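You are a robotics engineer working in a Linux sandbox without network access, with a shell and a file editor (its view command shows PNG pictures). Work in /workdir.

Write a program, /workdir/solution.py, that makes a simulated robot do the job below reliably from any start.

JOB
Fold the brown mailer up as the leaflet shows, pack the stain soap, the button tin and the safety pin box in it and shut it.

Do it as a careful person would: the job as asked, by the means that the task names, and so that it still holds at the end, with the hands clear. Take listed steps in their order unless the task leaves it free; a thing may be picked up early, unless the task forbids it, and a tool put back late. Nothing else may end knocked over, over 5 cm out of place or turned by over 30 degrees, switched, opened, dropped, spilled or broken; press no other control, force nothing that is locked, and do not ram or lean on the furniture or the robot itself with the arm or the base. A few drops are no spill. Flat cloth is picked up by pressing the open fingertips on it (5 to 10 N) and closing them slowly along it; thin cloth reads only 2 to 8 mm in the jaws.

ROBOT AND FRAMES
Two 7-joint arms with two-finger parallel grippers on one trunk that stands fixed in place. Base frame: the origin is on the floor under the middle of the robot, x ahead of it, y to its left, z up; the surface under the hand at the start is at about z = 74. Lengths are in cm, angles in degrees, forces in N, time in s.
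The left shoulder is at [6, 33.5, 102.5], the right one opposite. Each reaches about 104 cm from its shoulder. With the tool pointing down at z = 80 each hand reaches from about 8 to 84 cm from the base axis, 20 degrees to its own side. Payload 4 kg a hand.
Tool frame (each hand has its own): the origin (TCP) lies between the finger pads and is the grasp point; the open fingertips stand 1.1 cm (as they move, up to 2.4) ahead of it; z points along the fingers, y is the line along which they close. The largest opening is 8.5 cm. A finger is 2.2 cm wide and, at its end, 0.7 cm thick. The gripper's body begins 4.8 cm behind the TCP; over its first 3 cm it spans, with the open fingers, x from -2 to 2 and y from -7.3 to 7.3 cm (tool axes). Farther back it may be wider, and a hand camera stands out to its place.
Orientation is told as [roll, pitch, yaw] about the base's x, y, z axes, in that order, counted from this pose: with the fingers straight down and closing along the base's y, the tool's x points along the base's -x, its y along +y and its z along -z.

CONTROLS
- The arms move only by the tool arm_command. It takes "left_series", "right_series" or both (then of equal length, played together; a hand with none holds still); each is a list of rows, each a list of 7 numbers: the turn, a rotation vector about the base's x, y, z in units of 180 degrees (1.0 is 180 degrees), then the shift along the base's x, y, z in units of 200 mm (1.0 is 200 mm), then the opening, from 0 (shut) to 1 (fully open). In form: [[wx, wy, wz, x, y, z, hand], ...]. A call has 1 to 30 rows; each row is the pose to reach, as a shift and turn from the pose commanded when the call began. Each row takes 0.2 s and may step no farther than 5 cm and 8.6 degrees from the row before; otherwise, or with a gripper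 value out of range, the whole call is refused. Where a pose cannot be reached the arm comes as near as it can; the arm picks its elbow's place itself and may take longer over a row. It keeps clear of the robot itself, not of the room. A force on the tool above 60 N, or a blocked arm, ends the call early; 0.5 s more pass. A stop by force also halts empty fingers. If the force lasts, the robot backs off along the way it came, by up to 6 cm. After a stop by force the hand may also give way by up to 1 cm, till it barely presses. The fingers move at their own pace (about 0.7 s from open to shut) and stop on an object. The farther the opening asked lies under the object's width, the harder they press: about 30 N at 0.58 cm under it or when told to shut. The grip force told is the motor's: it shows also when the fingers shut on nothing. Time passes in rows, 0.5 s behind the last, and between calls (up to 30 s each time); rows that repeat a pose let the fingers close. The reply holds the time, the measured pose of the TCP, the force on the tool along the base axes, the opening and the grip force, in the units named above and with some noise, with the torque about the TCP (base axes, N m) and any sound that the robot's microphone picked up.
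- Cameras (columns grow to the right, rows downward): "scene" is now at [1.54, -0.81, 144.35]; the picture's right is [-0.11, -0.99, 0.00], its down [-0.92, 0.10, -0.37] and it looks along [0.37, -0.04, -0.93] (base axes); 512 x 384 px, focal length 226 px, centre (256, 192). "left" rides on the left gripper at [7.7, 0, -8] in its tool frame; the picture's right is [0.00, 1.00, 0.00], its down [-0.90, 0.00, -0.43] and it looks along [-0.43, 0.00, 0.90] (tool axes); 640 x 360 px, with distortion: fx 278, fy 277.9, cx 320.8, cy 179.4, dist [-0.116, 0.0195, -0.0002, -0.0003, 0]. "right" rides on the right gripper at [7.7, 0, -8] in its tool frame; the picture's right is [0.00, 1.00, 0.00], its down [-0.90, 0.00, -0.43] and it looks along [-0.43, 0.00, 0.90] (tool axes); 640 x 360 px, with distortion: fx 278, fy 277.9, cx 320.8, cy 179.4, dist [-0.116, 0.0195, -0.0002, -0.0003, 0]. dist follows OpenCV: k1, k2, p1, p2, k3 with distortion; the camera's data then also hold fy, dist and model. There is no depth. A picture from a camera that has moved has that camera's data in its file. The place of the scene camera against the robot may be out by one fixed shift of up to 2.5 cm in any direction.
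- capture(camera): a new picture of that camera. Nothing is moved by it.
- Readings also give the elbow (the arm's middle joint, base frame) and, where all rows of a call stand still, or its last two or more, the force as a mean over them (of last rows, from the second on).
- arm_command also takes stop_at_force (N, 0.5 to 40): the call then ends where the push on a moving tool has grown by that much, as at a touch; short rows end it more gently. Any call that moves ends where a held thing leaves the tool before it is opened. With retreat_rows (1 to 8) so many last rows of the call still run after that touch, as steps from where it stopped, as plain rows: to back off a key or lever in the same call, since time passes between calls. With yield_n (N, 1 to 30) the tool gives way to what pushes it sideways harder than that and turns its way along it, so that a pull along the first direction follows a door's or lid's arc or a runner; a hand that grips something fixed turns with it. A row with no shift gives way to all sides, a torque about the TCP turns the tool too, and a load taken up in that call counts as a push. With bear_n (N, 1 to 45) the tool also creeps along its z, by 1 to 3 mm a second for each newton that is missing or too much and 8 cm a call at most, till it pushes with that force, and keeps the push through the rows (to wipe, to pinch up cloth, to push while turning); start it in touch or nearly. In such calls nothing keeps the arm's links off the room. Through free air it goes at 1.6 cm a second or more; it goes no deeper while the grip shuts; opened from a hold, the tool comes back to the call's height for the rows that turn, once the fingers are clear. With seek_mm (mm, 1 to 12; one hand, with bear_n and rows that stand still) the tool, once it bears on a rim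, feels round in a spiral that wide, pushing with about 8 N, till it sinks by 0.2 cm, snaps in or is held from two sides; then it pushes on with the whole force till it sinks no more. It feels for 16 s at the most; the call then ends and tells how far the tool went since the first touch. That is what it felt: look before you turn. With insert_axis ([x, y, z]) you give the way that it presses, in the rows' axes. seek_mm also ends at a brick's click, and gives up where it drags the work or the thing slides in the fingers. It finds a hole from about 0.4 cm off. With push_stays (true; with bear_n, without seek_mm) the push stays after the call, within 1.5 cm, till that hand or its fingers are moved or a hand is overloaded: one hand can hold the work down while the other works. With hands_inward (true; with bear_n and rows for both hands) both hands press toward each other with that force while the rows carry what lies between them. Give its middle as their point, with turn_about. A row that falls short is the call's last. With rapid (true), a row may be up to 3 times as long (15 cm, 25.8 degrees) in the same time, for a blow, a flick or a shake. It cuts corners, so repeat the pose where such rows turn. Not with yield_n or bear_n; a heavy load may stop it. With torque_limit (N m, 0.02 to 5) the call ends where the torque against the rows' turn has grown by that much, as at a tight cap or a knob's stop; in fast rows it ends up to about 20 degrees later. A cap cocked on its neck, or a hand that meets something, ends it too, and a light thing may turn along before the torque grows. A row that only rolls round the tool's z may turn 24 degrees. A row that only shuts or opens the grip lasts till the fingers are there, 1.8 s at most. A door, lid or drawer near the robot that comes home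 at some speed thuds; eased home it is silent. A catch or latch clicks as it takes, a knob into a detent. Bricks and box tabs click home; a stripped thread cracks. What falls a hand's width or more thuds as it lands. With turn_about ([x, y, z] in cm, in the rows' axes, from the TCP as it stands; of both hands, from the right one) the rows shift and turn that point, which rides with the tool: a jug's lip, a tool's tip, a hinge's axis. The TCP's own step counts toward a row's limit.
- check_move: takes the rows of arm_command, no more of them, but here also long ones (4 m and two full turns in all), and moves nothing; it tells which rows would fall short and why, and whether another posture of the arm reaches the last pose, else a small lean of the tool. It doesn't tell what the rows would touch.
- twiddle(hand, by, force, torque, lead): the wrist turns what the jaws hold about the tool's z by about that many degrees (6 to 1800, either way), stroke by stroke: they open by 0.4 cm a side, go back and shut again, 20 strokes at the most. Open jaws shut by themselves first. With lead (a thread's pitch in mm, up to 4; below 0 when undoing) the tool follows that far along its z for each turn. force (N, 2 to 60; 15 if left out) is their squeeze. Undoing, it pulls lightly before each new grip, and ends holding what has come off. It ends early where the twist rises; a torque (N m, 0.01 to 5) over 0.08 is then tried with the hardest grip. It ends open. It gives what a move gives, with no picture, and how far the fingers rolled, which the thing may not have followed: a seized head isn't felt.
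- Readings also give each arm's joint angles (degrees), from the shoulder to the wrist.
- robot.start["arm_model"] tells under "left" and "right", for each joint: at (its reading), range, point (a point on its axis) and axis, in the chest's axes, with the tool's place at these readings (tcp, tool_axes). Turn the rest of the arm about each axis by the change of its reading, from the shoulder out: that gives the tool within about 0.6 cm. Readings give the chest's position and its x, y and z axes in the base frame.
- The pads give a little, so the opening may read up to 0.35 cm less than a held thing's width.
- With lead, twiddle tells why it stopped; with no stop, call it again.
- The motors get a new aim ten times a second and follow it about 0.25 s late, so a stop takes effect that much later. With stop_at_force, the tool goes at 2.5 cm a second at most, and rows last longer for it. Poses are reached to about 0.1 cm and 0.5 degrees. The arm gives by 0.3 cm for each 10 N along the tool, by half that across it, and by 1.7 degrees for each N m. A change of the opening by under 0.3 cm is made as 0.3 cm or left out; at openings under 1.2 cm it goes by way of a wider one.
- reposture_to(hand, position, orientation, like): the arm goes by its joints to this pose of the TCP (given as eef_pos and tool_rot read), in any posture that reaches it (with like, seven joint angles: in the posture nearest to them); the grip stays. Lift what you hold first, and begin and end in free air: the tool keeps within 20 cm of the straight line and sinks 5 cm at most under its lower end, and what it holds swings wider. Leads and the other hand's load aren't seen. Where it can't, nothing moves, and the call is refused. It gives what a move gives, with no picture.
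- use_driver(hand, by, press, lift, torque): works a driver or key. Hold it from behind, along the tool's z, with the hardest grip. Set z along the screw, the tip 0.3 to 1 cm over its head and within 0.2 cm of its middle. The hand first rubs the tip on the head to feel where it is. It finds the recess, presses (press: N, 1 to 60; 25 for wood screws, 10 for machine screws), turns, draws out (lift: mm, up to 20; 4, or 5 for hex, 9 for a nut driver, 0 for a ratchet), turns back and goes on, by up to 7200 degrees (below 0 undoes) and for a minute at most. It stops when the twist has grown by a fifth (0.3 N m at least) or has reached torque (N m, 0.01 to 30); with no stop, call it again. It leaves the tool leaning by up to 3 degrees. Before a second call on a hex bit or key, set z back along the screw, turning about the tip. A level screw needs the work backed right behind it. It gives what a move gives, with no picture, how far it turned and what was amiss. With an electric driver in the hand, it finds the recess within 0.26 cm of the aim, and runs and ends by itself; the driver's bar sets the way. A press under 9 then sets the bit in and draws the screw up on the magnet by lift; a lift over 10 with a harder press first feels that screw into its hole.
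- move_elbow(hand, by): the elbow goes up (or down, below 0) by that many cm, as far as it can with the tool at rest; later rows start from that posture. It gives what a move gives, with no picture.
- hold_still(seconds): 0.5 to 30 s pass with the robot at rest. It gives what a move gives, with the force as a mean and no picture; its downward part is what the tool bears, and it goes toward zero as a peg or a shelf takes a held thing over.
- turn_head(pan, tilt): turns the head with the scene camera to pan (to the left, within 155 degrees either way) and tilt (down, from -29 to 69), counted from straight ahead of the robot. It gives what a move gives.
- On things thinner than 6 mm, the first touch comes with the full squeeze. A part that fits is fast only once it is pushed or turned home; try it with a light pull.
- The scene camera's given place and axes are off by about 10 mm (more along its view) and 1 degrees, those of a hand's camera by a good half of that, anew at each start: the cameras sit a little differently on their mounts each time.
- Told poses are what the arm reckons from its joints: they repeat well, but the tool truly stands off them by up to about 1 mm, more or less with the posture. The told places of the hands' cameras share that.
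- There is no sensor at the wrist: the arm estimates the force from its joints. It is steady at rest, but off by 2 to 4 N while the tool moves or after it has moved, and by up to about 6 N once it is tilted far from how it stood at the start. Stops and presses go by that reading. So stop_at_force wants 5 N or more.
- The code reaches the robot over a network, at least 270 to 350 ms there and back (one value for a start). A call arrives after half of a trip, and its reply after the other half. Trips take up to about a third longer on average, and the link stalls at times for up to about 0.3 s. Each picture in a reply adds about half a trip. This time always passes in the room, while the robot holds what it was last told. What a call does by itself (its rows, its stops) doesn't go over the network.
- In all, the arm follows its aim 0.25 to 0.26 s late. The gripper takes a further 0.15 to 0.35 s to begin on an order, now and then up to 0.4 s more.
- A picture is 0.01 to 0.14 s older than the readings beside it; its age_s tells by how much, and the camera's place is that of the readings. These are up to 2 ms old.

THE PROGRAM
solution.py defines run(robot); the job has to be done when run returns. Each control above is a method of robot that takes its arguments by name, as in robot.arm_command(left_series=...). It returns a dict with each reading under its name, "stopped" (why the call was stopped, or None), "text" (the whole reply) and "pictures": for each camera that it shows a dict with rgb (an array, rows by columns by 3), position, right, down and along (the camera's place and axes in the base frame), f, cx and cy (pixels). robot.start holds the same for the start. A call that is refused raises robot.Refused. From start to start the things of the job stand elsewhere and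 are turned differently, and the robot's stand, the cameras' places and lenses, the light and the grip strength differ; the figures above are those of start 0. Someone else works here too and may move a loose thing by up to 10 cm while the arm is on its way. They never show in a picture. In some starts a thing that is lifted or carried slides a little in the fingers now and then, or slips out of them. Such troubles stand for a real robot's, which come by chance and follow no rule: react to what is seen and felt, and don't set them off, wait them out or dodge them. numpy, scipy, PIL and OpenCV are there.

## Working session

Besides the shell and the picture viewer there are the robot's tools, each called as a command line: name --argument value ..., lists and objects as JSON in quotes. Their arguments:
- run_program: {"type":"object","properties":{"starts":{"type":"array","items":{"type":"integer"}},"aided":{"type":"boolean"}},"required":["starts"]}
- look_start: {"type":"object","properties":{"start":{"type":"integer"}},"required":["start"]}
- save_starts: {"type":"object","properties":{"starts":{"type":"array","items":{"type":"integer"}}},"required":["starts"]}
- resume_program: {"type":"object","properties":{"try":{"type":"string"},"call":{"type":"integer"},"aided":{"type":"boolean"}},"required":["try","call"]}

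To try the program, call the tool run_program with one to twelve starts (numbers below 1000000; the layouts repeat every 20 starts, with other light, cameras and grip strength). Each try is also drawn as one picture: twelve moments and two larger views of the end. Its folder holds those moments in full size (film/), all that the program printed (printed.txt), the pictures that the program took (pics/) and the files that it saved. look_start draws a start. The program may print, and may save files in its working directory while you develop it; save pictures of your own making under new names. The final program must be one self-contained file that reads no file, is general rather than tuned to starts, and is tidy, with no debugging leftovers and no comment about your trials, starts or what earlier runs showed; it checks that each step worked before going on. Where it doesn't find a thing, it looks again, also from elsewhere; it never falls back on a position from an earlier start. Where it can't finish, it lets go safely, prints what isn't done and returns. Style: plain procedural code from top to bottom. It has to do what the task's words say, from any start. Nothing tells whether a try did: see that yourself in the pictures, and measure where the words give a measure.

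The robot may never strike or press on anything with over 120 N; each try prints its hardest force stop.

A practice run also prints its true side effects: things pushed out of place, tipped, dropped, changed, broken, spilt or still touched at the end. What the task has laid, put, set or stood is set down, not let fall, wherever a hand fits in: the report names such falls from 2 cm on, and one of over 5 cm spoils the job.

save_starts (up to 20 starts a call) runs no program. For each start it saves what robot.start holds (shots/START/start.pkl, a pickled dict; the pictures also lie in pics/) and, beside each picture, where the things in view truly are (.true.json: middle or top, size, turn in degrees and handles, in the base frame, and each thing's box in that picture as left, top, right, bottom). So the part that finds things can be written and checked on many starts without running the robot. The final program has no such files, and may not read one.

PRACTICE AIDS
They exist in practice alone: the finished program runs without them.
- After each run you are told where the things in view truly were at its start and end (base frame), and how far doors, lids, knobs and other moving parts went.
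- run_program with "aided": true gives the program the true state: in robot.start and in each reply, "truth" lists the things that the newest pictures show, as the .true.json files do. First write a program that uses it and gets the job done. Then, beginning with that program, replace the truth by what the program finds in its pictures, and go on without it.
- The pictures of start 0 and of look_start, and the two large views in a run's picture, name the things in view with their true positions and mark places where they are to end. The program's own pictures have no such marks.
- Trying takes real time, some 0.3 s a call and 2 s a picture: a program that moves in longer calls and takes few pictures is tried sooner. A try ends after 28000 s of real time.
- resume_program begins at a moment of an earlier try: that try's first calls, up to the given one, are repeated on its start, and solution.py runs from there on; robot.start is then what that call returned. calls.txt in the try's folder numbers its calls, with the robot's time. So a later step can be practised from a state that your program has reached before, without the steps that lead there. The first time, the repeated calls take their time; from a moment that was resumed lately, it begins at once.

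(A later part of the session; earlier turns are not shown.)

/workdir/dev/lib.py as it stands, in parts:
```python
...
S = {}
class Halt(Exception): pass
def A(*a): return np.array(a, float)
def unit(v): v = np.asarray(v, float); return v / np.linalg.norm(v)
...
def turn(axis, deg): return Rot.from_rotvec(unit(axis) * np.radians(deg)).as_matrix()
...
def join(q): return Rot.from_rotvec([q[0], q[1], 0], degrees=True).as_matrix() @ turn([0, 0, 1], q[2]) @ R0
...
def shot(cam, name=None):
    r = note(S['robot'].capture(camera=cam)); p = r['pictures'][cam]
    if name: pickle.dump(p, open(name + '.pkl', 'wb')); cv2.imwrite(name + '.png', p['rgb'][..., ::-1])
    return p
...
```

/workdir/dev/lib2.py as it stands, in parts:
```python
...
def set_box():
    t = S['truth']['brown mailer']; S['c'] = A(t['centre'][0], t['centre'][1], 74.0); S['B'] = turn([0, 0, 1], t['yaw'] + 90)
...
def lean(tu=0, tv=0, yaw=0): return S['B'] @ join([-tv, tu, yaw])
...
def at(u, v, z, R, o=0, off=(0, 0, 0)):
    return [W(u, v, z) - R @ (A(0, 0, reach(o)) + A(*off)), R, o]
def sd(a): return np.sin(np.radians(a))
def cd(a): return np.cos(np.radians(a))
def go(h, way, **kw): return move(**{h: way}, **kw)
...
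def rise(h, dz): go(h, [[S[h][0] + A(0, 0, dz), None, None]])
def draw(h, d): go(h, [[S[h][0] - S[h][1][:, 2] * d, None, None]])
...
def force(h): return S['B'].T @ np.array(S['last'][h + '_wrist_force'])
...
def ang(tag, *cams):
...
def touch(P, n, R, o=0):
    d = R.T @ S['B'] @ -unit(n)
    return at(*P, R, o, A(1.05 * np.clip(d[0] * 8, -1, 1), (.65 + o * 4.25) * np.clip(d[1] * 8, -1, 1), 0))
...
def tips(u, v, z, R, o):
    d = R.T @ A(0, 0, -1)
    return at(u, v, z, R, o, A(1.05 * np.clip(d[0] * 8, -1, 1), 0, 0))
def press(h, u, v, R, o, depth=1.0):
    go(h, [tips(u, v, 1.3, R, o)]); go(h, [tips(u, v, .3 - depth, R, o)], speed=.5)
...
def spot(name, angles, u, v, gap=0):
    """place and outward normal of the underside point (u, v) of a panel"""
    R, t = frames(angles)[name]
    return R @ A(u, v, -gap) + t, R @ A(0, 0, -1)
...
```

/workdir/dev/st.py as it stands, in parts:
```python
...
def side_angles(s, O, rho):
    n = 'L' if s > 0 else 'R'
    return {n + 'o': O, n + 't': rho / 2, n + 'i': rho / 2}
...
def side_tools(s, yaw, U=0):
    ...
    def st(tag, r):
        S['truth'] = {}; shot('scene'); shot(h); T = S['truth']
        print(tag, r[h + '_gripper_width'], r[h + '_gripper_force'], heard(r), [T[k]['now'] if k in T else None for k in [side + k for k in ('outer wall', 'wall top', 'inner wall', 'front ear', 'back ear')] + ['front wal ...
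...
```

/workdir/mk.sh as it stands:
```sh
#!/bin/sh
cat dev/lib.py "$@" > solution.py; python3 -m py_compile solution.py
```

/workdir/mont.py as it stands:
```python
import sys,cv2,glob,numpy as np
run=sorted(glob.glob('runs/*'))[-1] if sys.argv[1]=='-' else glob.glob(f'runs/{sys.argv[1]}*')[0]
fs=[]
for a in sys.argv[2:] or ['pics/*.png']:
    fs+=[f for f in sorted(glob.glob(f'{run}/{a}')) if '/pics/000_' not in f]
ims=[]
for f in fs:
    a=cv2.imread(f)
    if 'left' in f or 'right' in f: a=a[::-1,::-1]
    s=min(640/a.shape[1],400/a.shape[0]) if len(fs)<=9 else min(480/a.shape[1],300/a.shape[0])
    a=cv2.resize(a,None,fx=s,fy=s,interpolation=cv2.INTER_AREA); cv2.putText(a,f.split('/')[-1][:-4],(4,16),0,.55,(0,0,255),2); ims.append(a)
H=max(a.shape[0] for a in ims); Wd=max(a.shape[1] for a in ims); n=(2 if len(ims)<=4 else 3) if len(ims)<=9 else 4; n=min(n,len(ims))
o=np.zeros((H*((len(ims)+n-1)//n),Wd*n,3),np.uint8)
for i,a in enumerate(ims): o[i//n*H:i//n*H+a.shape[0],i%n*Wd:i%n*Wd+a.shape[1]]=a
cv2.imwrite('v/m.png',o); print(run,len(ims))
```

```bash
cd /workdir
cat >> dev/st.py <<'E'
def side_up(s):
    h = 'left' if s > 0 else 'right'; n = 'L' if s > 0 else 'R'; R = lean(0, 0, 90 * s); inner, one, two, st = side_tools(s, 0)
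    def cfg(O, rho): return {n + 'o': O, n + 't': rho - min(15, rho / 2), n + 'i': min(15, rho / 2)}
    go(h, [at(0, s * 24.5, 14, R), at(0, s * 24.5, 1, R)])
    go(h, [at(0, s * 24.5, -.1, R)] + [at(0, s * 23.2, -.15, R)] * 3, speed=.4)
    def edge(O, rho):
        P = spot(n + 'i', cfg(O, rho), 0, s * 22.45, -.1)[0]
        P = P - unit(P - A(0, s * 9.3, .15)) * .3
        return at(0, P[1] + s * 1.05, P[2] - .3, R)
    K = [(0, 0), (6, 22), (20, 38), (36, 48), (30, 70), (22, 90)]
    for a, b in zip(K, K[1:]): st(b, go(h, [edge(*k) for k in np.linspace(a, b, 7)[1:]]))
    R2 = lean(0, 48 * s, 90 * s)
    st('rel', go(h, [edge(18, 70), at(0, s * 23, 7, R), at(0, s * 24, 6, R2)]))
    def face(O, r): return touch(*spot(n + 'o', cfg(O, 0), 0, s * (9.3 + r)), R2)
    low = lambda v: tips(0, s * v, .15, R2, 0)
    st('under', go(h, [low(21), low(17), low(15.6)], speed=1.5))
    st('raised', go(h, [face(O, 5.3) for O in range(25, 87, 6)] + [face(86, 5.3)]))
    st('rel', go(h, [face(O, 5.3) for O in (70, 55, 40)] + [at(0, s * 19, 3, R2), at(0, s * 24, 10, R2), at(0, s * 24, 18, R)]))
E
cat > dev/e17.py <<'E'
def main(robot):
    set_box()
    RL = lean(-3, 10, 270); RR = lean(0, -10, 0)
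    go('left', [at(-2.5, 5, 14, lean(0, 0, 200), .25), at(-.5, 6, 14, RL, .25)]); press('left', -.5, 5.5, RL, .25)
    side_up(-1)
    go('left', [at(-.5, 6, 16, RL, .25), at(0, 22, 18, lean(0, 0, 200), 0), at(0, 24.5, 16, lean(0, 0, 90), 0)])
    shot('scene'); set_box()
    go('right', [at(-1, -3, 18, RR, .4)]); press('right', -1, -3, RR, .4)
    side_up(1)
    draw('right', 16); ang('free', 'scene', 'left', 'right')
E
./mk.sh dev/lib2.py dev/st.py dev/e17.py
```

```text
(no output)
```

resume_program --try "021_start15" --call 94 --aided true

```text
start 15: the program ran to its end; ended at 324 s after 72 calls; force stops 0; side effects: none; picture: runs/034_start15/film.png
truly, at the start (base frame, cm): brown mailer middle [37.6, 12.8, 74.1], turned -92.0 degrees; stain soap middle [50.4, -28.5, 75.7], turned -97.0 degrees; brown mailer inside top [38.0, 12.8, 74.3], turned -92.0 degrees; button tin middle [41.5, -26.8, 75.7], turned -101.0 degrees; safety pin box middle [58.7, -30.2, 75.7], turned -106.0 degrees; brown mailer back wall middle [46.4, 12.6, 74.1], turned to -0.0 degrees (shut 90.0, open 0.0); brown mailer right back ear middle [46.0, 1.1, 74.1], turned to 0.0 degrees (shut 90.0, open 0.0); brown mailer right outer wall middle [37.3, 0.3, 74.1], turned to -0.0 degrees (shut 90.0, open 0.0); brown mailer lid middle [55.1, 12.4, 74.1], turned to -0.0 degrees (shut 90.0, open 0.0); brown mailer right lid wing middle [54.8, 1.8, 74.1], turned to 0.0 degrees (shut 90.0, open 0.0); goods board middle [50.4, -28.5, 74.4], turned -101.0 degrees; brown mailer right wall top middle [37.2, -3.2, 74.1], turned to 0.0 degrees (shut 90.0, open 0.0); brown mailer right inner wall middle [37.1, -6.6, 74.1], turned to 0.0 degrees (shut 90.0, open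 0.0); brown mailer left back ear middle [46.6, 24.1, 74.1], turned to 0.0 degrees (shut 90.0, open 0.0); brown mailer front wall middle [28.8, 13.1, 74.1], turned to 0.0 degrees (shut 90.0, open 0.0); brown mailer right front ear middle [28.6, 1.6, 74.1], turned to -0.0 degrees (shut 90.0, open 0.0)
truly, at the end (base frame, cm): brown mailer middle [43.1, 13.6, 74.1], turned -90.0 degrees; stain soap middle [50.4, -28.5, 75.7], turned -97.0 degrees; brown mailer inside top [43.5, 13.6, 74.3], turned -90.0 degrees; button tin middle [41.5, -26.8, 75.7], turned -101.0 degrees; safety pin box middle [58.7, -30.2, 75.7], turned -106.0 degrees; brown mailer right front ear middle [38.6, 4.0, 77.9], turned to 76.0 degrees (shut 90.0, open 0.0); brown mailer right lid wing middle [54.5, 3.2, 84.5], turned to 0.0 degrees (shut 90.0, open 0.0); brown mailer right back ear middle [48.0, 4.1, 77.9], turned to 77.4 degrees (shut 90.0, open 0.0); brown mailer left inner wall middle [43.1, 27.6, 82.3], turned to 6.7 degrees (shut 90.0, open 0.0); brown mailer lid middle [54.5, 13.7, 84.5], turned to -3.3 degrees (shut 90.0, open 0.0); brown mailer front wall middle [36.3, 13.6, 77.0], turned to 67.2 degrees (shut 90.0, open 0.0); brown mailer back wall middle [50.2, 13.7, 77.0], turned to 62.8 degrees (shut 90.0, open 0.0); brown mailer tuck flap middle [58.7, 13.7, 91.6], turned to -1.1 degrees (shut 90.0, open 0.0); brown mailer right outer wall middle [43.2, 1.2, 74.4], turned to 3.9 degrees (shut 90.0, open 0.0); brown mailer left wall top middle [43.1, 27.5, 78.9], turned to 37.4 degrees (shut 90.0, open 0.0); brown mailer right wall top middle [43.2, -2.3, 74.7], turned to 12.1 degrees (shut 90.0, open 0.0)
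truly, parts that move: brown mailer back wall turns from 90 (shut) to 0 (open) degrees: -0 at the start, -0 to 65.2 on the way, 62.8 at the end; brown mailer right back ear turns from 90 (shut) to 0 (open) degrees: 0 at the start, 0 to 77.6 on the way, 77.4 at the end; brown mailer right outer wall turns from 90 (shut) to 0 (open) degrees: -0 at the start, -0.1 to 14.1 on the way, 3.9 at the end; brown mailer lid turns from 90 (shut) to 0 (open) degrees: -0 at the start, -3.3 to -0 on the way, -3.3 at the end; brown mailer right lid wing turns from 90 (shut) to 0 (open) degrees: 0 at the start, 0 to 0 on the way, 0 at the end; brown mailer right wall top turns from 90 (shut) to 0 (open) degrees: 0 at the start, 0 to 34.9 on the way, 12.1 at the end; brown mailer right inner wall turns from 90 (shut) to 0 (open) degrees: 0 at the start, 0 to 15.1 on the way, 0.8 at the end; brown mailer left back ear turns from 90 (shut) to 0 (open) degrees: 0 at the start, 0 to 90.5 on the way, 73.8 at the end
(6, 22) 0.0 23.5 [] [3.7, 12.1, 11.8, 76.2, 77.6, 67.2, 65.2] [ -0.04 -22.85   3.45] [-1. -8. -0.]
(20, 38) 0.0 24.4 [] [13.7, 34.9, 15.1, 76.2, 77.6, 67.2, 65.2] [ -0.05 -19.94   7.5 ] [ 2. -3. -1.]
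(36, 48) 0.0 27.1 [] [None, 12.5, 0.7, 76.2, 77.6, 67.2, 65.2] [ -0.07 -16.22  10.09] [ 2. -1. -1.]
(30, 70) 0.0 27.6 [] [None, 12.5, 0.7, 76.2, 77.6, 67.2, 65.2] [ -0.04 -14.74   9.47] [-0. -2. -0.]
(22, 90) 0.0 27.1 [] [2.6, 12.5, 0.7, 76.2, 77.6, 67.2, 65.2] [ -0.03 -13.83   8.29] [ 0. -0. -2.]
rel 0.0 27.3 [] [2.6, 12.5, 0.7, 76.2, None, 67.2, 65.2] [  0.03 -23.97   6.03] [ 2.  1. -3.]
under 0.0 23.7 [] [-0.1, 2.3, 0.5, 76.2, 77.6, 67.2, 65.1] [  0.07 -15.53   1.07] [  1. -15.   5.]
raised 0.0 27.1 [] [2.8, 12.1, 0.5, 76.2, 77.6, 67.2, 65.1] [ -0.08 -10.53   4.67] [ 4. -0. -1.]
rel 0.0 27.4 [] [None, None, None, 76.2, 77.6, 67.2, 65.1] [ -0.04 -24.08  18.02] [ 2. -2. -0.]
(6, 22) 0.0 23.3 [] [-0.0, 16.6, 16.3, 78.3, 73.5, 67.2, 64.4] [ 0.   22.77  3.53] [-0.  7.  1.]
(20, 38) 0.0 24.6 [] [12.3, 35.6, 18.4, 78.3, 73.5, 67.2, 64.4] [-0.04 19.94  7.48] [1. 1. 1.]
(36, 48) 0.0 27.3 [] [30.8, 42.7, 17.9, 78.3, 73.5, 67.2, 64.4] [-0.02 16.25 10.08] [1. 1. 1.]
(30, 70) 0.0 27.4 [] [30.2, 57.5, 17.6, 78.3, 73.5, 67.2, 64.4] [ 0.   14.78  9.51] [1. 1. 2.]
(22, 90) 0.0 23.9 [] [23.5, 77.7, 17.1, 78.3, 73.5, 67.2, 64.4] [-0.02 13.76  8.32] [ 1. -0.  2.]
rel 0.0 27.5 [] [13.2, 39.3, 7.1, 78.3, 73.5, 67.2, 64.3] [ 0.07 24.02  6.04] [ 0. -2. -0.]
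under 0.0 23.9 [] [26.1, 38.4, 6.8, 78.3, 73.5, 67.2, 64.3] [-0.05 14.89  0.9 ] [ 0.  0. -1.]
raised 0.0 24.5 [] [89.0, 37.4, 6.7, 90.8, 90.5, 67.2, 62.8] [ 0.   10.6   4.66] [ 1.  2. -0.]
rel 0.0 26.9 [] [44.6, None, 6.7, 78.6, 73.8, 67.2, 62.8] [ 0.02 24.   18.05] [ 0. -1.  0.]
free: F=67 B=63 LID=-3 T=-1 Lt=37 Li=7 Rfe=76 Rbe=77 Ro=4 Rt=12 box[0.1 0.2 0.1] y-90.0 tilt0 | L[ 0.02 23.98 18.01] F[ 0. -1.  1.] R[-0.95 -5.81 15.13] F[ 2. -1. -1.]
```

```bash
cd /workdir
python3 - <<'E'
s=open('dev/st.py').read()
a=s.index("    K = [(0, 0), (6, 22)")
s=s[:a]+'''    K = [(0, 0), (3, 25), (5, 55), (4, 88)]
    st('up', go(h, [edge(*k) for a, b in zip(K, K[1:]) for k in np.linspace(a, b, 7)[1:]]))
    R2 = lean(0, 48 * s, 90 * s)
    st('rel', go(h, [edge(2, 70), edge(0, 50), at(0, s * 23.5, 4, R), at(0, s * 23, 3, R2)]))
    def face(O, rho, d): return touch(*spot(n + 'i', cfg(O, rho), 0, s * (16.3 + d)), R2)
    low = lambda v: tips(0, s * v, .15, R2, 0)
    st('under', go(h, [low(21), low(18)], speed=1.5))
    K = [(3, 42, 2.2), (25, 50, 2), (55, 55, 2), (84, 60, 2)]
    for a, b in zip(K, K[1:]): st(b, go(h, [face(*k) for k in np.linspace(a, b, 7)[1:]]))
    st('rel', go(h, [face(70, 55, 2), face(55, 48, 2), face(35, 40, 2), at(0, s * 22, 10, R2), at(0, s * 22, 18, R)]))
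'''
open('dev/st.py','w').write(s)
E
./mk.sh dev/lib2.py dev/st.py dev/e17.py
```

```text
(no output)
```

resume_program --try "021_start15" --call 94 --aided true

```text
start 15: the program ran to its end; ended at 311 s after 60 calls; force stops 0; side effects: none; picture: runs/035_start15/film.png
truly, at the start (base frame, cm): brown mailer middle [37.6, 12.8, 74.1], turned -92.0 degrees; stain soap middle [50.4, -28.5, 75.7], turned -97.0 degrees; brown mailer inside top [38.0, 12.8, 74.3], turned -92.0 degrees; button tin middle [41.5, -26.8, 75.7], turned -101.0 degrees; safety pin box middle [58.7, -30.2, 75.7], turned -106.0 degrees; brown mailer back wall middle [46.4, 12.6, 74.1], turned to -0.0 degrees (shut 90.0, open 0.0); brown mailer right back ear middle [46.0, 1.1, 74.1], turned to 0.0 degrees (shut 90.0, open 0.0); brown mailer right outer wall middle [37.3, 0.3, 74.1], turned to -0.0 degrees (shut 90.0, open 0.0); brown mailer lid middle [55.1, 12.4, 74.1], turned to -0.0 degrees (shut 90.0, open 0.0); brown mailer right lid wing middle [54.8, 1.8, 74.1], turned to 0.0 degrees (shut 90.0, open 0.0); goods board middle [50.4, -28.5, 74.4], turned -101.0 degrees; brown mailer right wall top middle [37.2, -3.2, 74.1], turned to 0.0 degrees (shut 90.0, open 0.0); brown mailer right inner wall middle [37.1, -6.6, 74.1], turned to 0.0 degrees (shut 90.0, open 0.0); brown mailer left back ear middle [46.6, 24.1, 74.1], turned to 0.0 degrees (shut 90.0, open 0.0); brown mailer front wall middle [28.8, 13.1, 74.1], turned to 0.0 degrees (shut 90.0, open 0.0); brown mailer right front ear middle [28.6, 1.6, 74.1], turned to -0.0 degrees (shut 90.0, open 0.0)
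truly, at the end (base frame, cm): brown mailer middle [43.2, 13.6, 74.1], turned -90.0 degrees; stain soap middle [50.4, -28.5, 75.7], turned -97.0 degrees; brown mailer inside top [43.6, 13.6, 74.3], turned -90.0 degrees; button tin middle [41.5, -26.8, 75.7], turned -101.0 degrees; safety pin box middle [58.7, -30.2, 75.7], turned -106.0 degrees; brown mailer right inner wall middle [43.2, -1.3, 81.8], turned to 6.8 degrees (shut 90.0, open 0.0); brown mailer right front ear middle [38.6, 4.0, 77.9], turned to 76.0 degrees (shut 90.0, open 0.0); brown mailer left inner wall middle [43.1, 27.9, 82.2], turned to 41.7 degrees (shut 90.0, open 0.0); brown mailer right lid wing middle [54.6, 3.1, 84.5], turned to 0.0 degrees (shut 90.0, open 0.0); brown mailer right back ear middle [48.0, 4.0, 78.0], turned to 77.4 degrees (shut 90.0, open 0.0); brown mailer right wall top middle [43.2, -0.8, 78.4], turned to 37.3 degrees (shut 90.0, open 0.0); brown mailer lid middle [54.5, 13.6, 84.5], turned to -3.3 degrees (shut 90.0, open 0.0); brown mailer right outer wall middle [43.2, 1.7, 76.1], turned to 38.0 degrees (shut 90.0, open 0.0); brown mailer front wall middle [36.3, 13.5, 77.0], turned to 67.1 degrees (shut 90.0, open 0.0); brown mailer left wall top middle [43.1, 27.6, 78.8], turned to 3.1 degrees (shut 90.0, open 0.0); brown mailer back wall middle [50.3, 13.6, 77.0], turned to 62.5 degrees (shut 90.0, open 0.0)
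truly, parts that move: brown mailer back wall turns from 90 (shut) to 0 (open) degrees: -0 at the start, -0 to 65.2 on the way, 62.5 at the end; brown mailer right back ear turns from 90 (shut) to 0 (open) degrees: 0 at the start, 0 to 85.3 on the way, 77.4 at the end; brown mailer right outer wall turns from 90 (shut) to 0 (open) degrees: -0 at the start, -0 to 81.6 on the way, 38 at the end; brown mailer lid turns from 90 (shut) to 0 (open) degrees: -0 at the start, -3.3 to -0 on the way, -3.3 at the end; brown mailer right lid wing turns from 90 (shut) to 0 (open) degrees: 0 at the start, 0 to 0 on the way, 0 at the end; brown mailer right wall top turns from 90 (shut) to 0 (open) degrees: 0 at the start, 0 to 73.5 on the way, 37.3 at the end; brown mailer right inner wall turns from 90 (shut) to 0 (open) degrees: 0 at the start, 0 to 18.4 on the way, 6.8 at the end; brown mailer left back ear turns from 90 (shut) to 0 (open) degrees: 0 at the start, 0 to 89.8 on the way, 73.8 at the end
up 0.0 23.5 [] [3.9, 73.5, 18.0, 76.2, 77.6, 67.2, 65.2] [ -0.04 -16.5    6.84] [ 0. -4.  2.]
rel 0.0 27.8 [] [0.7, 36.9, 6.9, 76.2, None, 67.2, 65.2] [ -0.04 -23.01   3.01] [ 4.  1. -0.]
under 0.0 23.9 [] [6.5, 39.8, 7.1, 76.2, 77.6, 67.2, 65.2] [ -0.01 -17.33   0.93] [ 2. -2. -0.]
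(25, 50, 2) 0.0 23.5 [] [18.3, 54.9, 9.7, 76.2, 77.6, 67.2, 65.2] [ -0.03 -16.76   4.55] [ 2. -1. -3.]
(55, 55, 2) 0.0 23.5 [] [45.7, 60.6, 11.2, 76.2, 77.6, 67.2, 65.2] [  0.01 -13.07   7.2 ] [ 2. -0.  1.]
(84, 60, 2) 0.0 24.2 [] [80.9, 53.7, 9.4, 85.4, 85.0, 67.1, 64.3] [ 0.03 -7.33  9.18] [ 2. -1.  1.]
rel 0.0 27.5 [] [None, None, 6.9, 76.3, None, 67.1, 64.3] [ -0.05 -21.96  18.08] [ 1.  0. -1.]
up 0.0 23.9 [] [6.3, 14.2, 81.7, 78.3, 73.5, 67.1, 63.2] [-0.04 16.55  6.94] [1. 2. 0.]
rel 0.0 27.1 [] [0.7, 3.0, 41.2, 78.3, None, 67.1, 63.2] [ 0.   23.    3.22] [-0. -3.  3.]
under 0.0 23.9 [] [10.8, 4.8, 44.1, 78.3, 73.5, 67.1, 63.2] [ 0.03 17.49  0.96] [ 0.  4. -1.]
(25, 50, 2) 0.0 24.0 [] [25.5, 7.3, 56.3, 78.3, 73.5, 67.1, 63.2] [ 0.   16.75  4.61] [ 1.  1. -2.]
(55, 55, 2) 0.0 23.6 [] [55.4, 7.6, 58.7, 78.3, 73.5, 67.1, 63.2] [-0.05 13.08  7.22] [ 1.  2. -1.]
(84, 60, 2) 0.0 23.2 [] [90.1, 5.8, 49.8, 89.7, 89.8, 67.1, 62.5] [-0.07  7.34  9.09] [ 0. -0.  1.]
rel 0.0 28.0 [] [44.8, None, 41.7, 78.6, 73.8, 67.1, 62.5] [ 0.   22.05 18.07] [ 0. -0.  0.]
free: F=67 B=62 LID=-3 Lt=3 Li=42 Rfe=76 Rbe=77 Ro=38 Rt=37 Ri=7 box[0.2 0.3 0.1] y-90.0 tilt0 | L[-0.02 22.04 18.01] F[1. 0. 0.] R[-0.94 -5.85 15.06] F[ 1.  0. -1.]
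```

```bash
cd /workdir
tail -3 runs/035_start15/calls.txt
cat >> dev/st.py <<'E'
def ear_hold(s, yaw):
    h = 'left' if s > 0 else 'right'; R = lean(0, 0, yaw)
    def pt(a, dz):
        u = 5.65 + 5.2 * cd(a) - 3.9 * sd(a); z = .15 + 5.2 * sd(a) + 3.9 * cd(a)
        return at(0, s * np.interp(a, [66, 80], [9.8, 9.1]), z + dz, R, 2 * (u - .65) / 8.5)
    go(h, [pt(66, 10), pt(66, 1), pt(66, 1)]); go(h, [pt(66, -.25)] * 2, speed=.3); ang('touch', 'scene', h)
    for a in (72, 78, 84, 90, 95): r = go(h, [pt(a, -.3)] * 4)
    ang('stop', 'scene', h)
    r = go(h, [pt(89.5, -.3)] * 5); ang(f'eased {r[h + "_gripper_width"]}', 'scene', h)
def roll2(s, yaw, tu, U):
    h = 'left' if s > 0 else 'right'; n = 'L' if s > 0 else 'R'; st = side_tools(s, 0)[3]
    def inner(P, l, w, side):
        R = S['B'] @ turn([1, 0, 0], -s * l) @ join([0, tu, yaw]); y = R[:, 1] * np.sign(R[:, 1] @ S['B'] @ A(0, s, 0)); o = w / 8.5
        p, _, _ = at(*P, R, o); return [p + y * (w / 2 + side), R, o]
    def one(O, rho, d, l, w, side): return inner(spot(n + 'i', side_angles(s, O, rho), U, s * (16.3 + d))[0], l, w, side)
    def two(O, rho, d, r):
        a = side_angles(s, O, rho); I = spot(n + 'i', a, U, s * (16.3 + d))[0]; Q = spot(n + 'o', a, U, s * (9.3 + r))[0]; k = Q - I
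        return inner(I, np.degrees(np.arctan2(-k[2], s * k[1])), np.linalg.norm(k), 0)
    st('by', go(h, [inner(A(U, s * 20, 17), 45, 7, .65), inner(A(U, s * 18, 9), 45, 7, .65)]))
    st('50', go(h, [one(45, 55, 3.8, 45, 7, .65), one(52, 75, 4, 38, 7, .65)], speed=1))
    st('65', go(h, [one(58, 90, 4.1, 32, 7, .3), one(65, 100, 4.3, 30, 7, 0)], speed=1))
    for k in ((75, 108, 4.5, 3.4), (86, 115, 4.5, 3), (90, 128, 4.5, 2.5), (90, 140, 4.5, 2.2), (90, 160, 4.5, 2)):
        g = two(*k); st(k, go(h, [g, g, g], speed=1))
        if force(h)[2] > 14: raise Halt()
    def g(z, w): return at(U, s * (9.45 - max(w, .9) / 2), z, lean(tu, 0, yaw), w / 8.5)
    for w in (1.6, .85): st(w, go(h, [g(2, w)] * 5))
    st('shut', go(h, [g(2, 0)] * 5))
    st('open', go(h, [g(2, 2.5)] * 5))
    return g, st
E
cat > dev/e18.py <<'E'
def main(robot):
    shot('scene'); set_box(); S['q'] = 1
    go('right', [at(0, -20, 20, lean(0, -30, 0), .8)])
    go('left', [at(0, 20, 20, lean(0, 0, 270), .8)])
    ear_hold(1, 270)
    g, st = roll2(-1, 0, 0, 0)
    go('left', [[S['left'][0] + A(0, 0, 1), None, .3]] * 3); rise('left', 12)
    go('right', [at(0, -9, 2, lean(0, 0, 0), 0)] * 5); ang('held', 'scene', 'left'); set_box()
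    g, st = roll2(1, 180, -15, -.5); ang('end', 'scene')
E
./mk.sh dev/lib2.py dev/st.py dev/e18.py
```

```text
152 310.0 s capture
153 310.5 s capture
154 311.0 s capture
```

resume_program --try "035_start15" --call 152 --aided true

```text
start 15: the program ran to its end; ended at 417 s after 97 calls; force stops 0; side effects: kit box right side is still touched; kit box right inner is still touched; kit box left side is still touched; kit box left inner is still touched; picture: runs/036_start15/film.png
truly, at the start (base frame, cm): brown mailer middle [37.6, 12.8, 74.1], turned -92.0 degrees; stain soap middle [50.4, -28.5, 75.7], turned -97.0 degrees; brown mailer inside top [38.0, 12.8, 74.3], turned -92.0 degrees; button tin middle [41.5, -26.8, 75.7], turned -101.0 degrees; safety pin box middle [58.7, -30.2, 75.7], turned -106.0 degrees; brown mailer back wall middle [46.4, 12.6, 74.1], turned to -0.0 degrees (shut 90.0, open 0.0); brown mailer right back ear middle [46.0, 1.1, 74.1], turned to 0.0 degrees (shut 90.0, open 0.0); brown mailer right outer wall middle [37.3, 0.3, 74.1], turned to -0.0 degrees (shut 90.0, open 0.0); brown mailer lid middle [55.1, 12.4, 74.1], turned to -0.0 degrees (shut 90.0, open 0.0); brown mailer right lid wing middle [54.8, 1.8, 74.1], turned to 0.0 degrees (shut 90.0, open 0.0); goods board middle [50.4, -28.5, 74.4], turned -101.0 degrees; brown mailer right wall top middle [37.2, -3.2, 74.1], turned to 0.0 degrees (shut 90.0, open 0.0); brown mailer right inner wall middle [37.1, -6.6, 74.1], turned to 0.0 degrees (shut 90.0, open 0.0); brown mailer left back ear middle [46.6, 24.1, 74.1], turned to 0.0 degrees (shut 90.0, open 0.0); brown mailer front wall middle [28.8, 13.1, 74.1], turned to 0.0 degrees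 (shut 90.0, open 0.0); brown mailer right front ear middle [28.6, 1.6, 74.1], turned to -0.0 degrees (shut 90.0, open 0.0)
truly, at the end (base frame, cm): brown mailer middle [43.2, 13.7, 74.2], turned -90.0 degrees; stain soap middle [50.4, -28.5, 75.7], turned -97.0 degrees; brown mailer inside top [43.6, 13.7, 74.3], turned -90.0 degrees; button tin middle [41.5, -26.8, 75.7], turned -101.0 degrees; safety pin box middle [58.7, -30.2, 75.7], turned -106.0 degrees; brown mailer right inner wall middle [43.2, 5.0, 77.6], turned to 109.3 degrees (shut 90.0, open 0.0); brown mailer right outer wall middle [43.2, 4.3, 77.3], turned to 89.9 degrees (shut 90.0, open 0.0); brown mailer left inner wall middle [43.3, 21.5, 78.0], turned to 114.6 degrees (shut 90.0, open 0.0); brown mailer left outer wall middle [43.3, 23.0, 77.3], turned to 89.3 degrees (shut 90.0, open 0.0); brown mailer right wall top middle [43.2, 4.6, 80.6], turned to 70.8 degrees (shut 90.0, open 0.0); brown mailer left wall top middle [43.3, 22.8, 80.7], turned to 45.8 degrees (shut 90.0, open 0.0); brown mailer right back ear middle [46.8, 4.6, 77.5], turned to 89.5 degrees (shut 90.0, open 0.0); brown mailer right front ear middle [39.7, 4.7, 77.5], turned to 89.5 degrees (shut 90.0, open 0.0); brown mailer left back ear middle [46.8, 22.7, 77.5], turned to 89.4 degrees (shut 90.0, open 0.0); brown mailer front wall middle [37.2, 13.7, 77.3], turned to 82.7 degrees (shut 90.0, open 0.0); brown mailer right lid wing middle [50.8, 3.1, 85.8], turned to 0.0 degrees (shut 90.0, open 0.0)
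truly, parts that move: brown mailer back wall turns from 90 (shut) to 0 (open) degrees: -0 at the start, -0 to 88.2 on the way, 82.5 at the end; brown mailer right back ear turns from 90 (shut) to 0 (open) degrees: 0 at the start, 0 to 89.6 on the way, 89.5 at the end; brown mailer right outer wall turns from 90 (shut) to 0 (open) degrees: -0 at the start, -0 to 90 on the way, 89.9 at the end; brown mailer lid turns from 90 (shut) to 0 (open) degrees: -0 at the start, -4.4 to -0 on the way, -4.2 at the end; brown mailer right lid wing turns from 90 (shut) to 0 (open) degrees: 0 at the start, 0 to 0 on the way, 0 at the end; brown mailer right wall top turns from 90 (shut) to 0 (open) degrees: 0 at the start, 0 to 98.1 on the way, 70.8 at the end; brown mailer right inner wall turns from 90 (shut) to 0 (open) degrees: 0 at the start, 0 to 109.6 on the way, 109.3 at the end; brown mailer left back ear turns from 90 (shut) to 0 (open) degrees: 0 at the start, 0 to 90 on the way, 89.4 at the end
0.02 -8.14  5.04] [ 2. -1.  1.]
(86, 115, 4.5, 3) 5.15 0.3 [] [89.5, 92.5, 14.5, 89.5, 89.5, None, None] [ 0.   -7.31  4.27] [3. 0. 1.]
(90, 128, 4.5, 2.5) 4.75 2.7 [] [89.3, 96.6, 25.6, 89.4, 89.4, None, None] [-0.05 -7.25  3.42] [ 0. -0.  3.]
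(90, 140, 4.5, 2.2) 3.8 2.4 [] [89.5, 97.9, 39.4, 89.5, 89.5, None, None] [ 0.03 -7.66  2.89] [ 2. -2. -0.]
(90, 160, 4.5, 2) 2.51 0.4 [] [89.5, 98.0, 59.5, 89.5, 89.5, None, None] [ 0.   -8.15  2.42] [0. 0. 0.]
1.6 2.24 18.8 [] [89.1, 95.0, 67.2, 89.4, 89.4, None, None] [ 0.04 -8.45  2.29] [2. 0. 4.]
0.85 1.72 25.8 [] [89.1, 79.0, 90.2, 89.4, 89.4, None, None] [ 0.05 -8.81  2.43] [-1. -0.  5.]
shut 1.72 23.8 [] [89.1, 78.1, 91.6, 89.4, 89.4, None, None] [ 0.05 -8.83  2.42] [-1. -0.  5.]
open 2.57 2.6 [] [89.0, 80.1, 80.7, 89.4, 89.4, None, None] [ 0.01 -8.21  2.01] [ 1. -4. -3.]
held: F=82 B=82 LID=-4 T=-1 Li=41 Rfe=90 Rbe=90 Ro=90 Rt=70 Ri=110 box[0.  0.1 0.2] y-90.0 tilt0 q[ 33  18  22 106  -8  58 -98][ 17  60 -55  87  54  62  96] | L[ 0.05  9.07 18.35] F[1. 1. 0.] R[-0.01 -8.95  2.05] F[ 1. -1. -1.]
by 6.96 0.1 [] [34.3, 2.9, 41.0, 78.4, None, 82.5, 82.5] [-0.44 20.86  6.26] [ 2.  0. -0.]
50 7.0 0.1 [] [63.0, 5.6, 53.9, 83.8, 83.8, None, None] [-0.49 14.2   6.81] [ 1. -0. -2.]
65 7.0 0.6 [] [85.5, 9.8, 69.1, 88.6, 88.6, None, None] [-0.44 10.58  6.35] [2. 1. 1.]
(75, 108, 4.5, 3.4) 5.45 0.8 [] [90.3, 12.9, 83.0, 89.9, 89.9, None, None] [-0.45  8.11  5.37] [ 1. -1.  1.]
(86, 115, 4.5, 3) 5.15 0.3 [] [89.4, 12.5, 100.4, 89.4, 89.4, 82.5, None] [-0.44  7.33  4.56] [-0.  0.  1.]
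(90, 128, 4.5, 2.5) 4.69 1.1 [] [89.9, 11.6, 114.8, 89.5, 89.5, 82.5, None] [-0.45  7.25  3.65] [ 0. -1.  2.]
(90, 140, 4.5, 2.2) 3.93 2.0 [] [89.0, 10.5, 127.4, 89.3, 89.3, 82.5, None] [-0.46  7.58  3.11] [-0.  0.  0.]
(90, 160, 4.5, 2) 2.67 5.6 [] [90.4, 24.6, 131.1, 89.9, 89.9, 82.6, None] [-0.42  8.13  2.67] [-0. -3.  3.]
1.6 1.72 4.3 [] [90.4, 45.5, 124.0, 89.9, 89.9, 82.7, None] [-0.41  8.59  2.27] [-0. -3.  0.]
0.85 1.06 4.2 [] [90.4, 58.3, 120.3, 90.0, 90.0, 82.8, None] [-0.43  8.9   2.23] [-0. -2. -1.]
shut 0.92 33.8 [] [90.4, 59.3, 120.3, 89.9, 89.9, 82.8, None] [-0.43  8.93  2.2 ] [-0. -1. -1.]
open 2.51 1.3 [] [89.3, 45.8, 114.6, 89.4, 89.4, 82.7, None] [-0.39  8.19  2.26] [-2. -1. -1.]
end: F=83 Lfe=89 Lbe=89 Lo=89 Lt=46 Li=115 Rfe=90 Rbe=90 Ro=90 Rt=71 Ri=109 box[0.  0.  0.2] y-90.0 tilt0 q[  27   31    7  133 -132   -3  111][ 17  60 -55  87  54  62  96] | L[-0.39  8.19  2.26] F[-2. -1. -1.] R[-0.01 -9.04  2.05] F[ 3. -2. -1.]
```

```bash
cd /workdir && head -9 runs/036_start15/printed.txt | cut -c1-260; python3 mont.py 036 'film/*' >/dev/null; grep -c . runs/036_start15/calls.txt;  awk 'NR>=190' runs/036_start15/calls.txt | awk '{printf "%s %s;", $1, substr($4,1,3)}'
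```

```text
touch: F=67 B=63 LID=-3 Lfe=79 Lbe=74 Lo=45 Lt=3 Li=42 Rt=37 Ri=7 box[0.  0.  0.1] y-90.0 tilt0 q[ 27  30  17 117 -15  35 -90][-33  54 -90 108  44  51 113] | L[0.08 9.83 6.45] F[-1.  1.  7.] R[  0.05 -19.96  20.02] F[ 3.  0. -1.]
stop: F=88 B=88 LID=-4 Lfe=86 Lbe=82 Lo=35 Lt=3 Li=41 Ri=7 box[0.  0.  0.1] y-90.0 tilt0 q[ 28  31  17 117 -15  34 -90][-33  54 -90 108  44  51 113] | L[0.12 9.07 5.02] F[ 2.  0. 11.] R[  0.04 -19.96  20.03] F[ 3.  0. -1.]
eased 2.38: F=85 B=85 LID=-4 Lfe=86 Lbe=82 Lo=35 Lt=3 Li=41 Ri=7 box[-0.1  0.   0.1] y-90.0 tilt0 q[ 28  31  17 116 -15  35 -91][-33  54 -90 108  44  51 113] | L[0.04 9.09 5.28] F[ 2. -0.  6.] R[  0.04 -19.96  20.02] F[ 3.  0. -1.]
by 7.1 0.1 [] [29.8, 37.1, 6.8, None, None, 85.1, 85.1] [  0.03 -20.86   6.04] [ 0.  0. -0.]
50 7.1 0.2 [] [58.1, 52.0, 9.4, 84.1, 84.1, None, None] [  0.06 -14.21   6.51] [ 1. -1. -1.]
65 7.13 0.1 [] [79.7, 66.4, 12.4, 87.9, 87.9, None, None] [  0.01 -10.63   6.03] [ 3. -1.  1.]
(75, 108, 4.5, 3.4) 5.45 0.5 [] [90.0, 75.6, 14.1, 89.6, 89.6, None, None] [ 0.02 -8.14  5.04] [ 2. -1.  1.]
(86, 115, 4.5, 3) 5.15 0.3 [] [89.5, 92.5, 14.5, 89.5, 89.5, None, None] [ 0.   -7.31  4.27] [3. 0. 1.]
(90, 128, 4.5, 2.5) 4.75 2.7 [] [89.3, 96.6, 25.6, 89.4, 89.4, None, None] [-0.05 -7.25  3.42] [ 0. -0.  3.]
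249
190 cap;191 cap;192 arm;193 arm;194 cap;195 cap;196 arm;197 cap;198 cap;199 arm;200 cap;201 cap;202 arm;203 cap;204 cap;205 arm;206 cap;207 cap;208 arm;209 arm;210 arm;211 cap;212 cap;213 arm;214 cap;215 cap;216 arm;217 cap;218 cap;219 arm;220 cap;221 cap;222 arm;223 cap;224 cap;225 arm;226 cap;227 cap;228 arm;229 cap;230 cap;231 arm;232 cap;233 cap;234 arm;235 cap;236 cap;237 arm;238 cap;239 cap;240 arm;241 cap;242 cap;243 arm;244 cap;245 cap;246 arm;247 cap;248 cap;249 cap;
```

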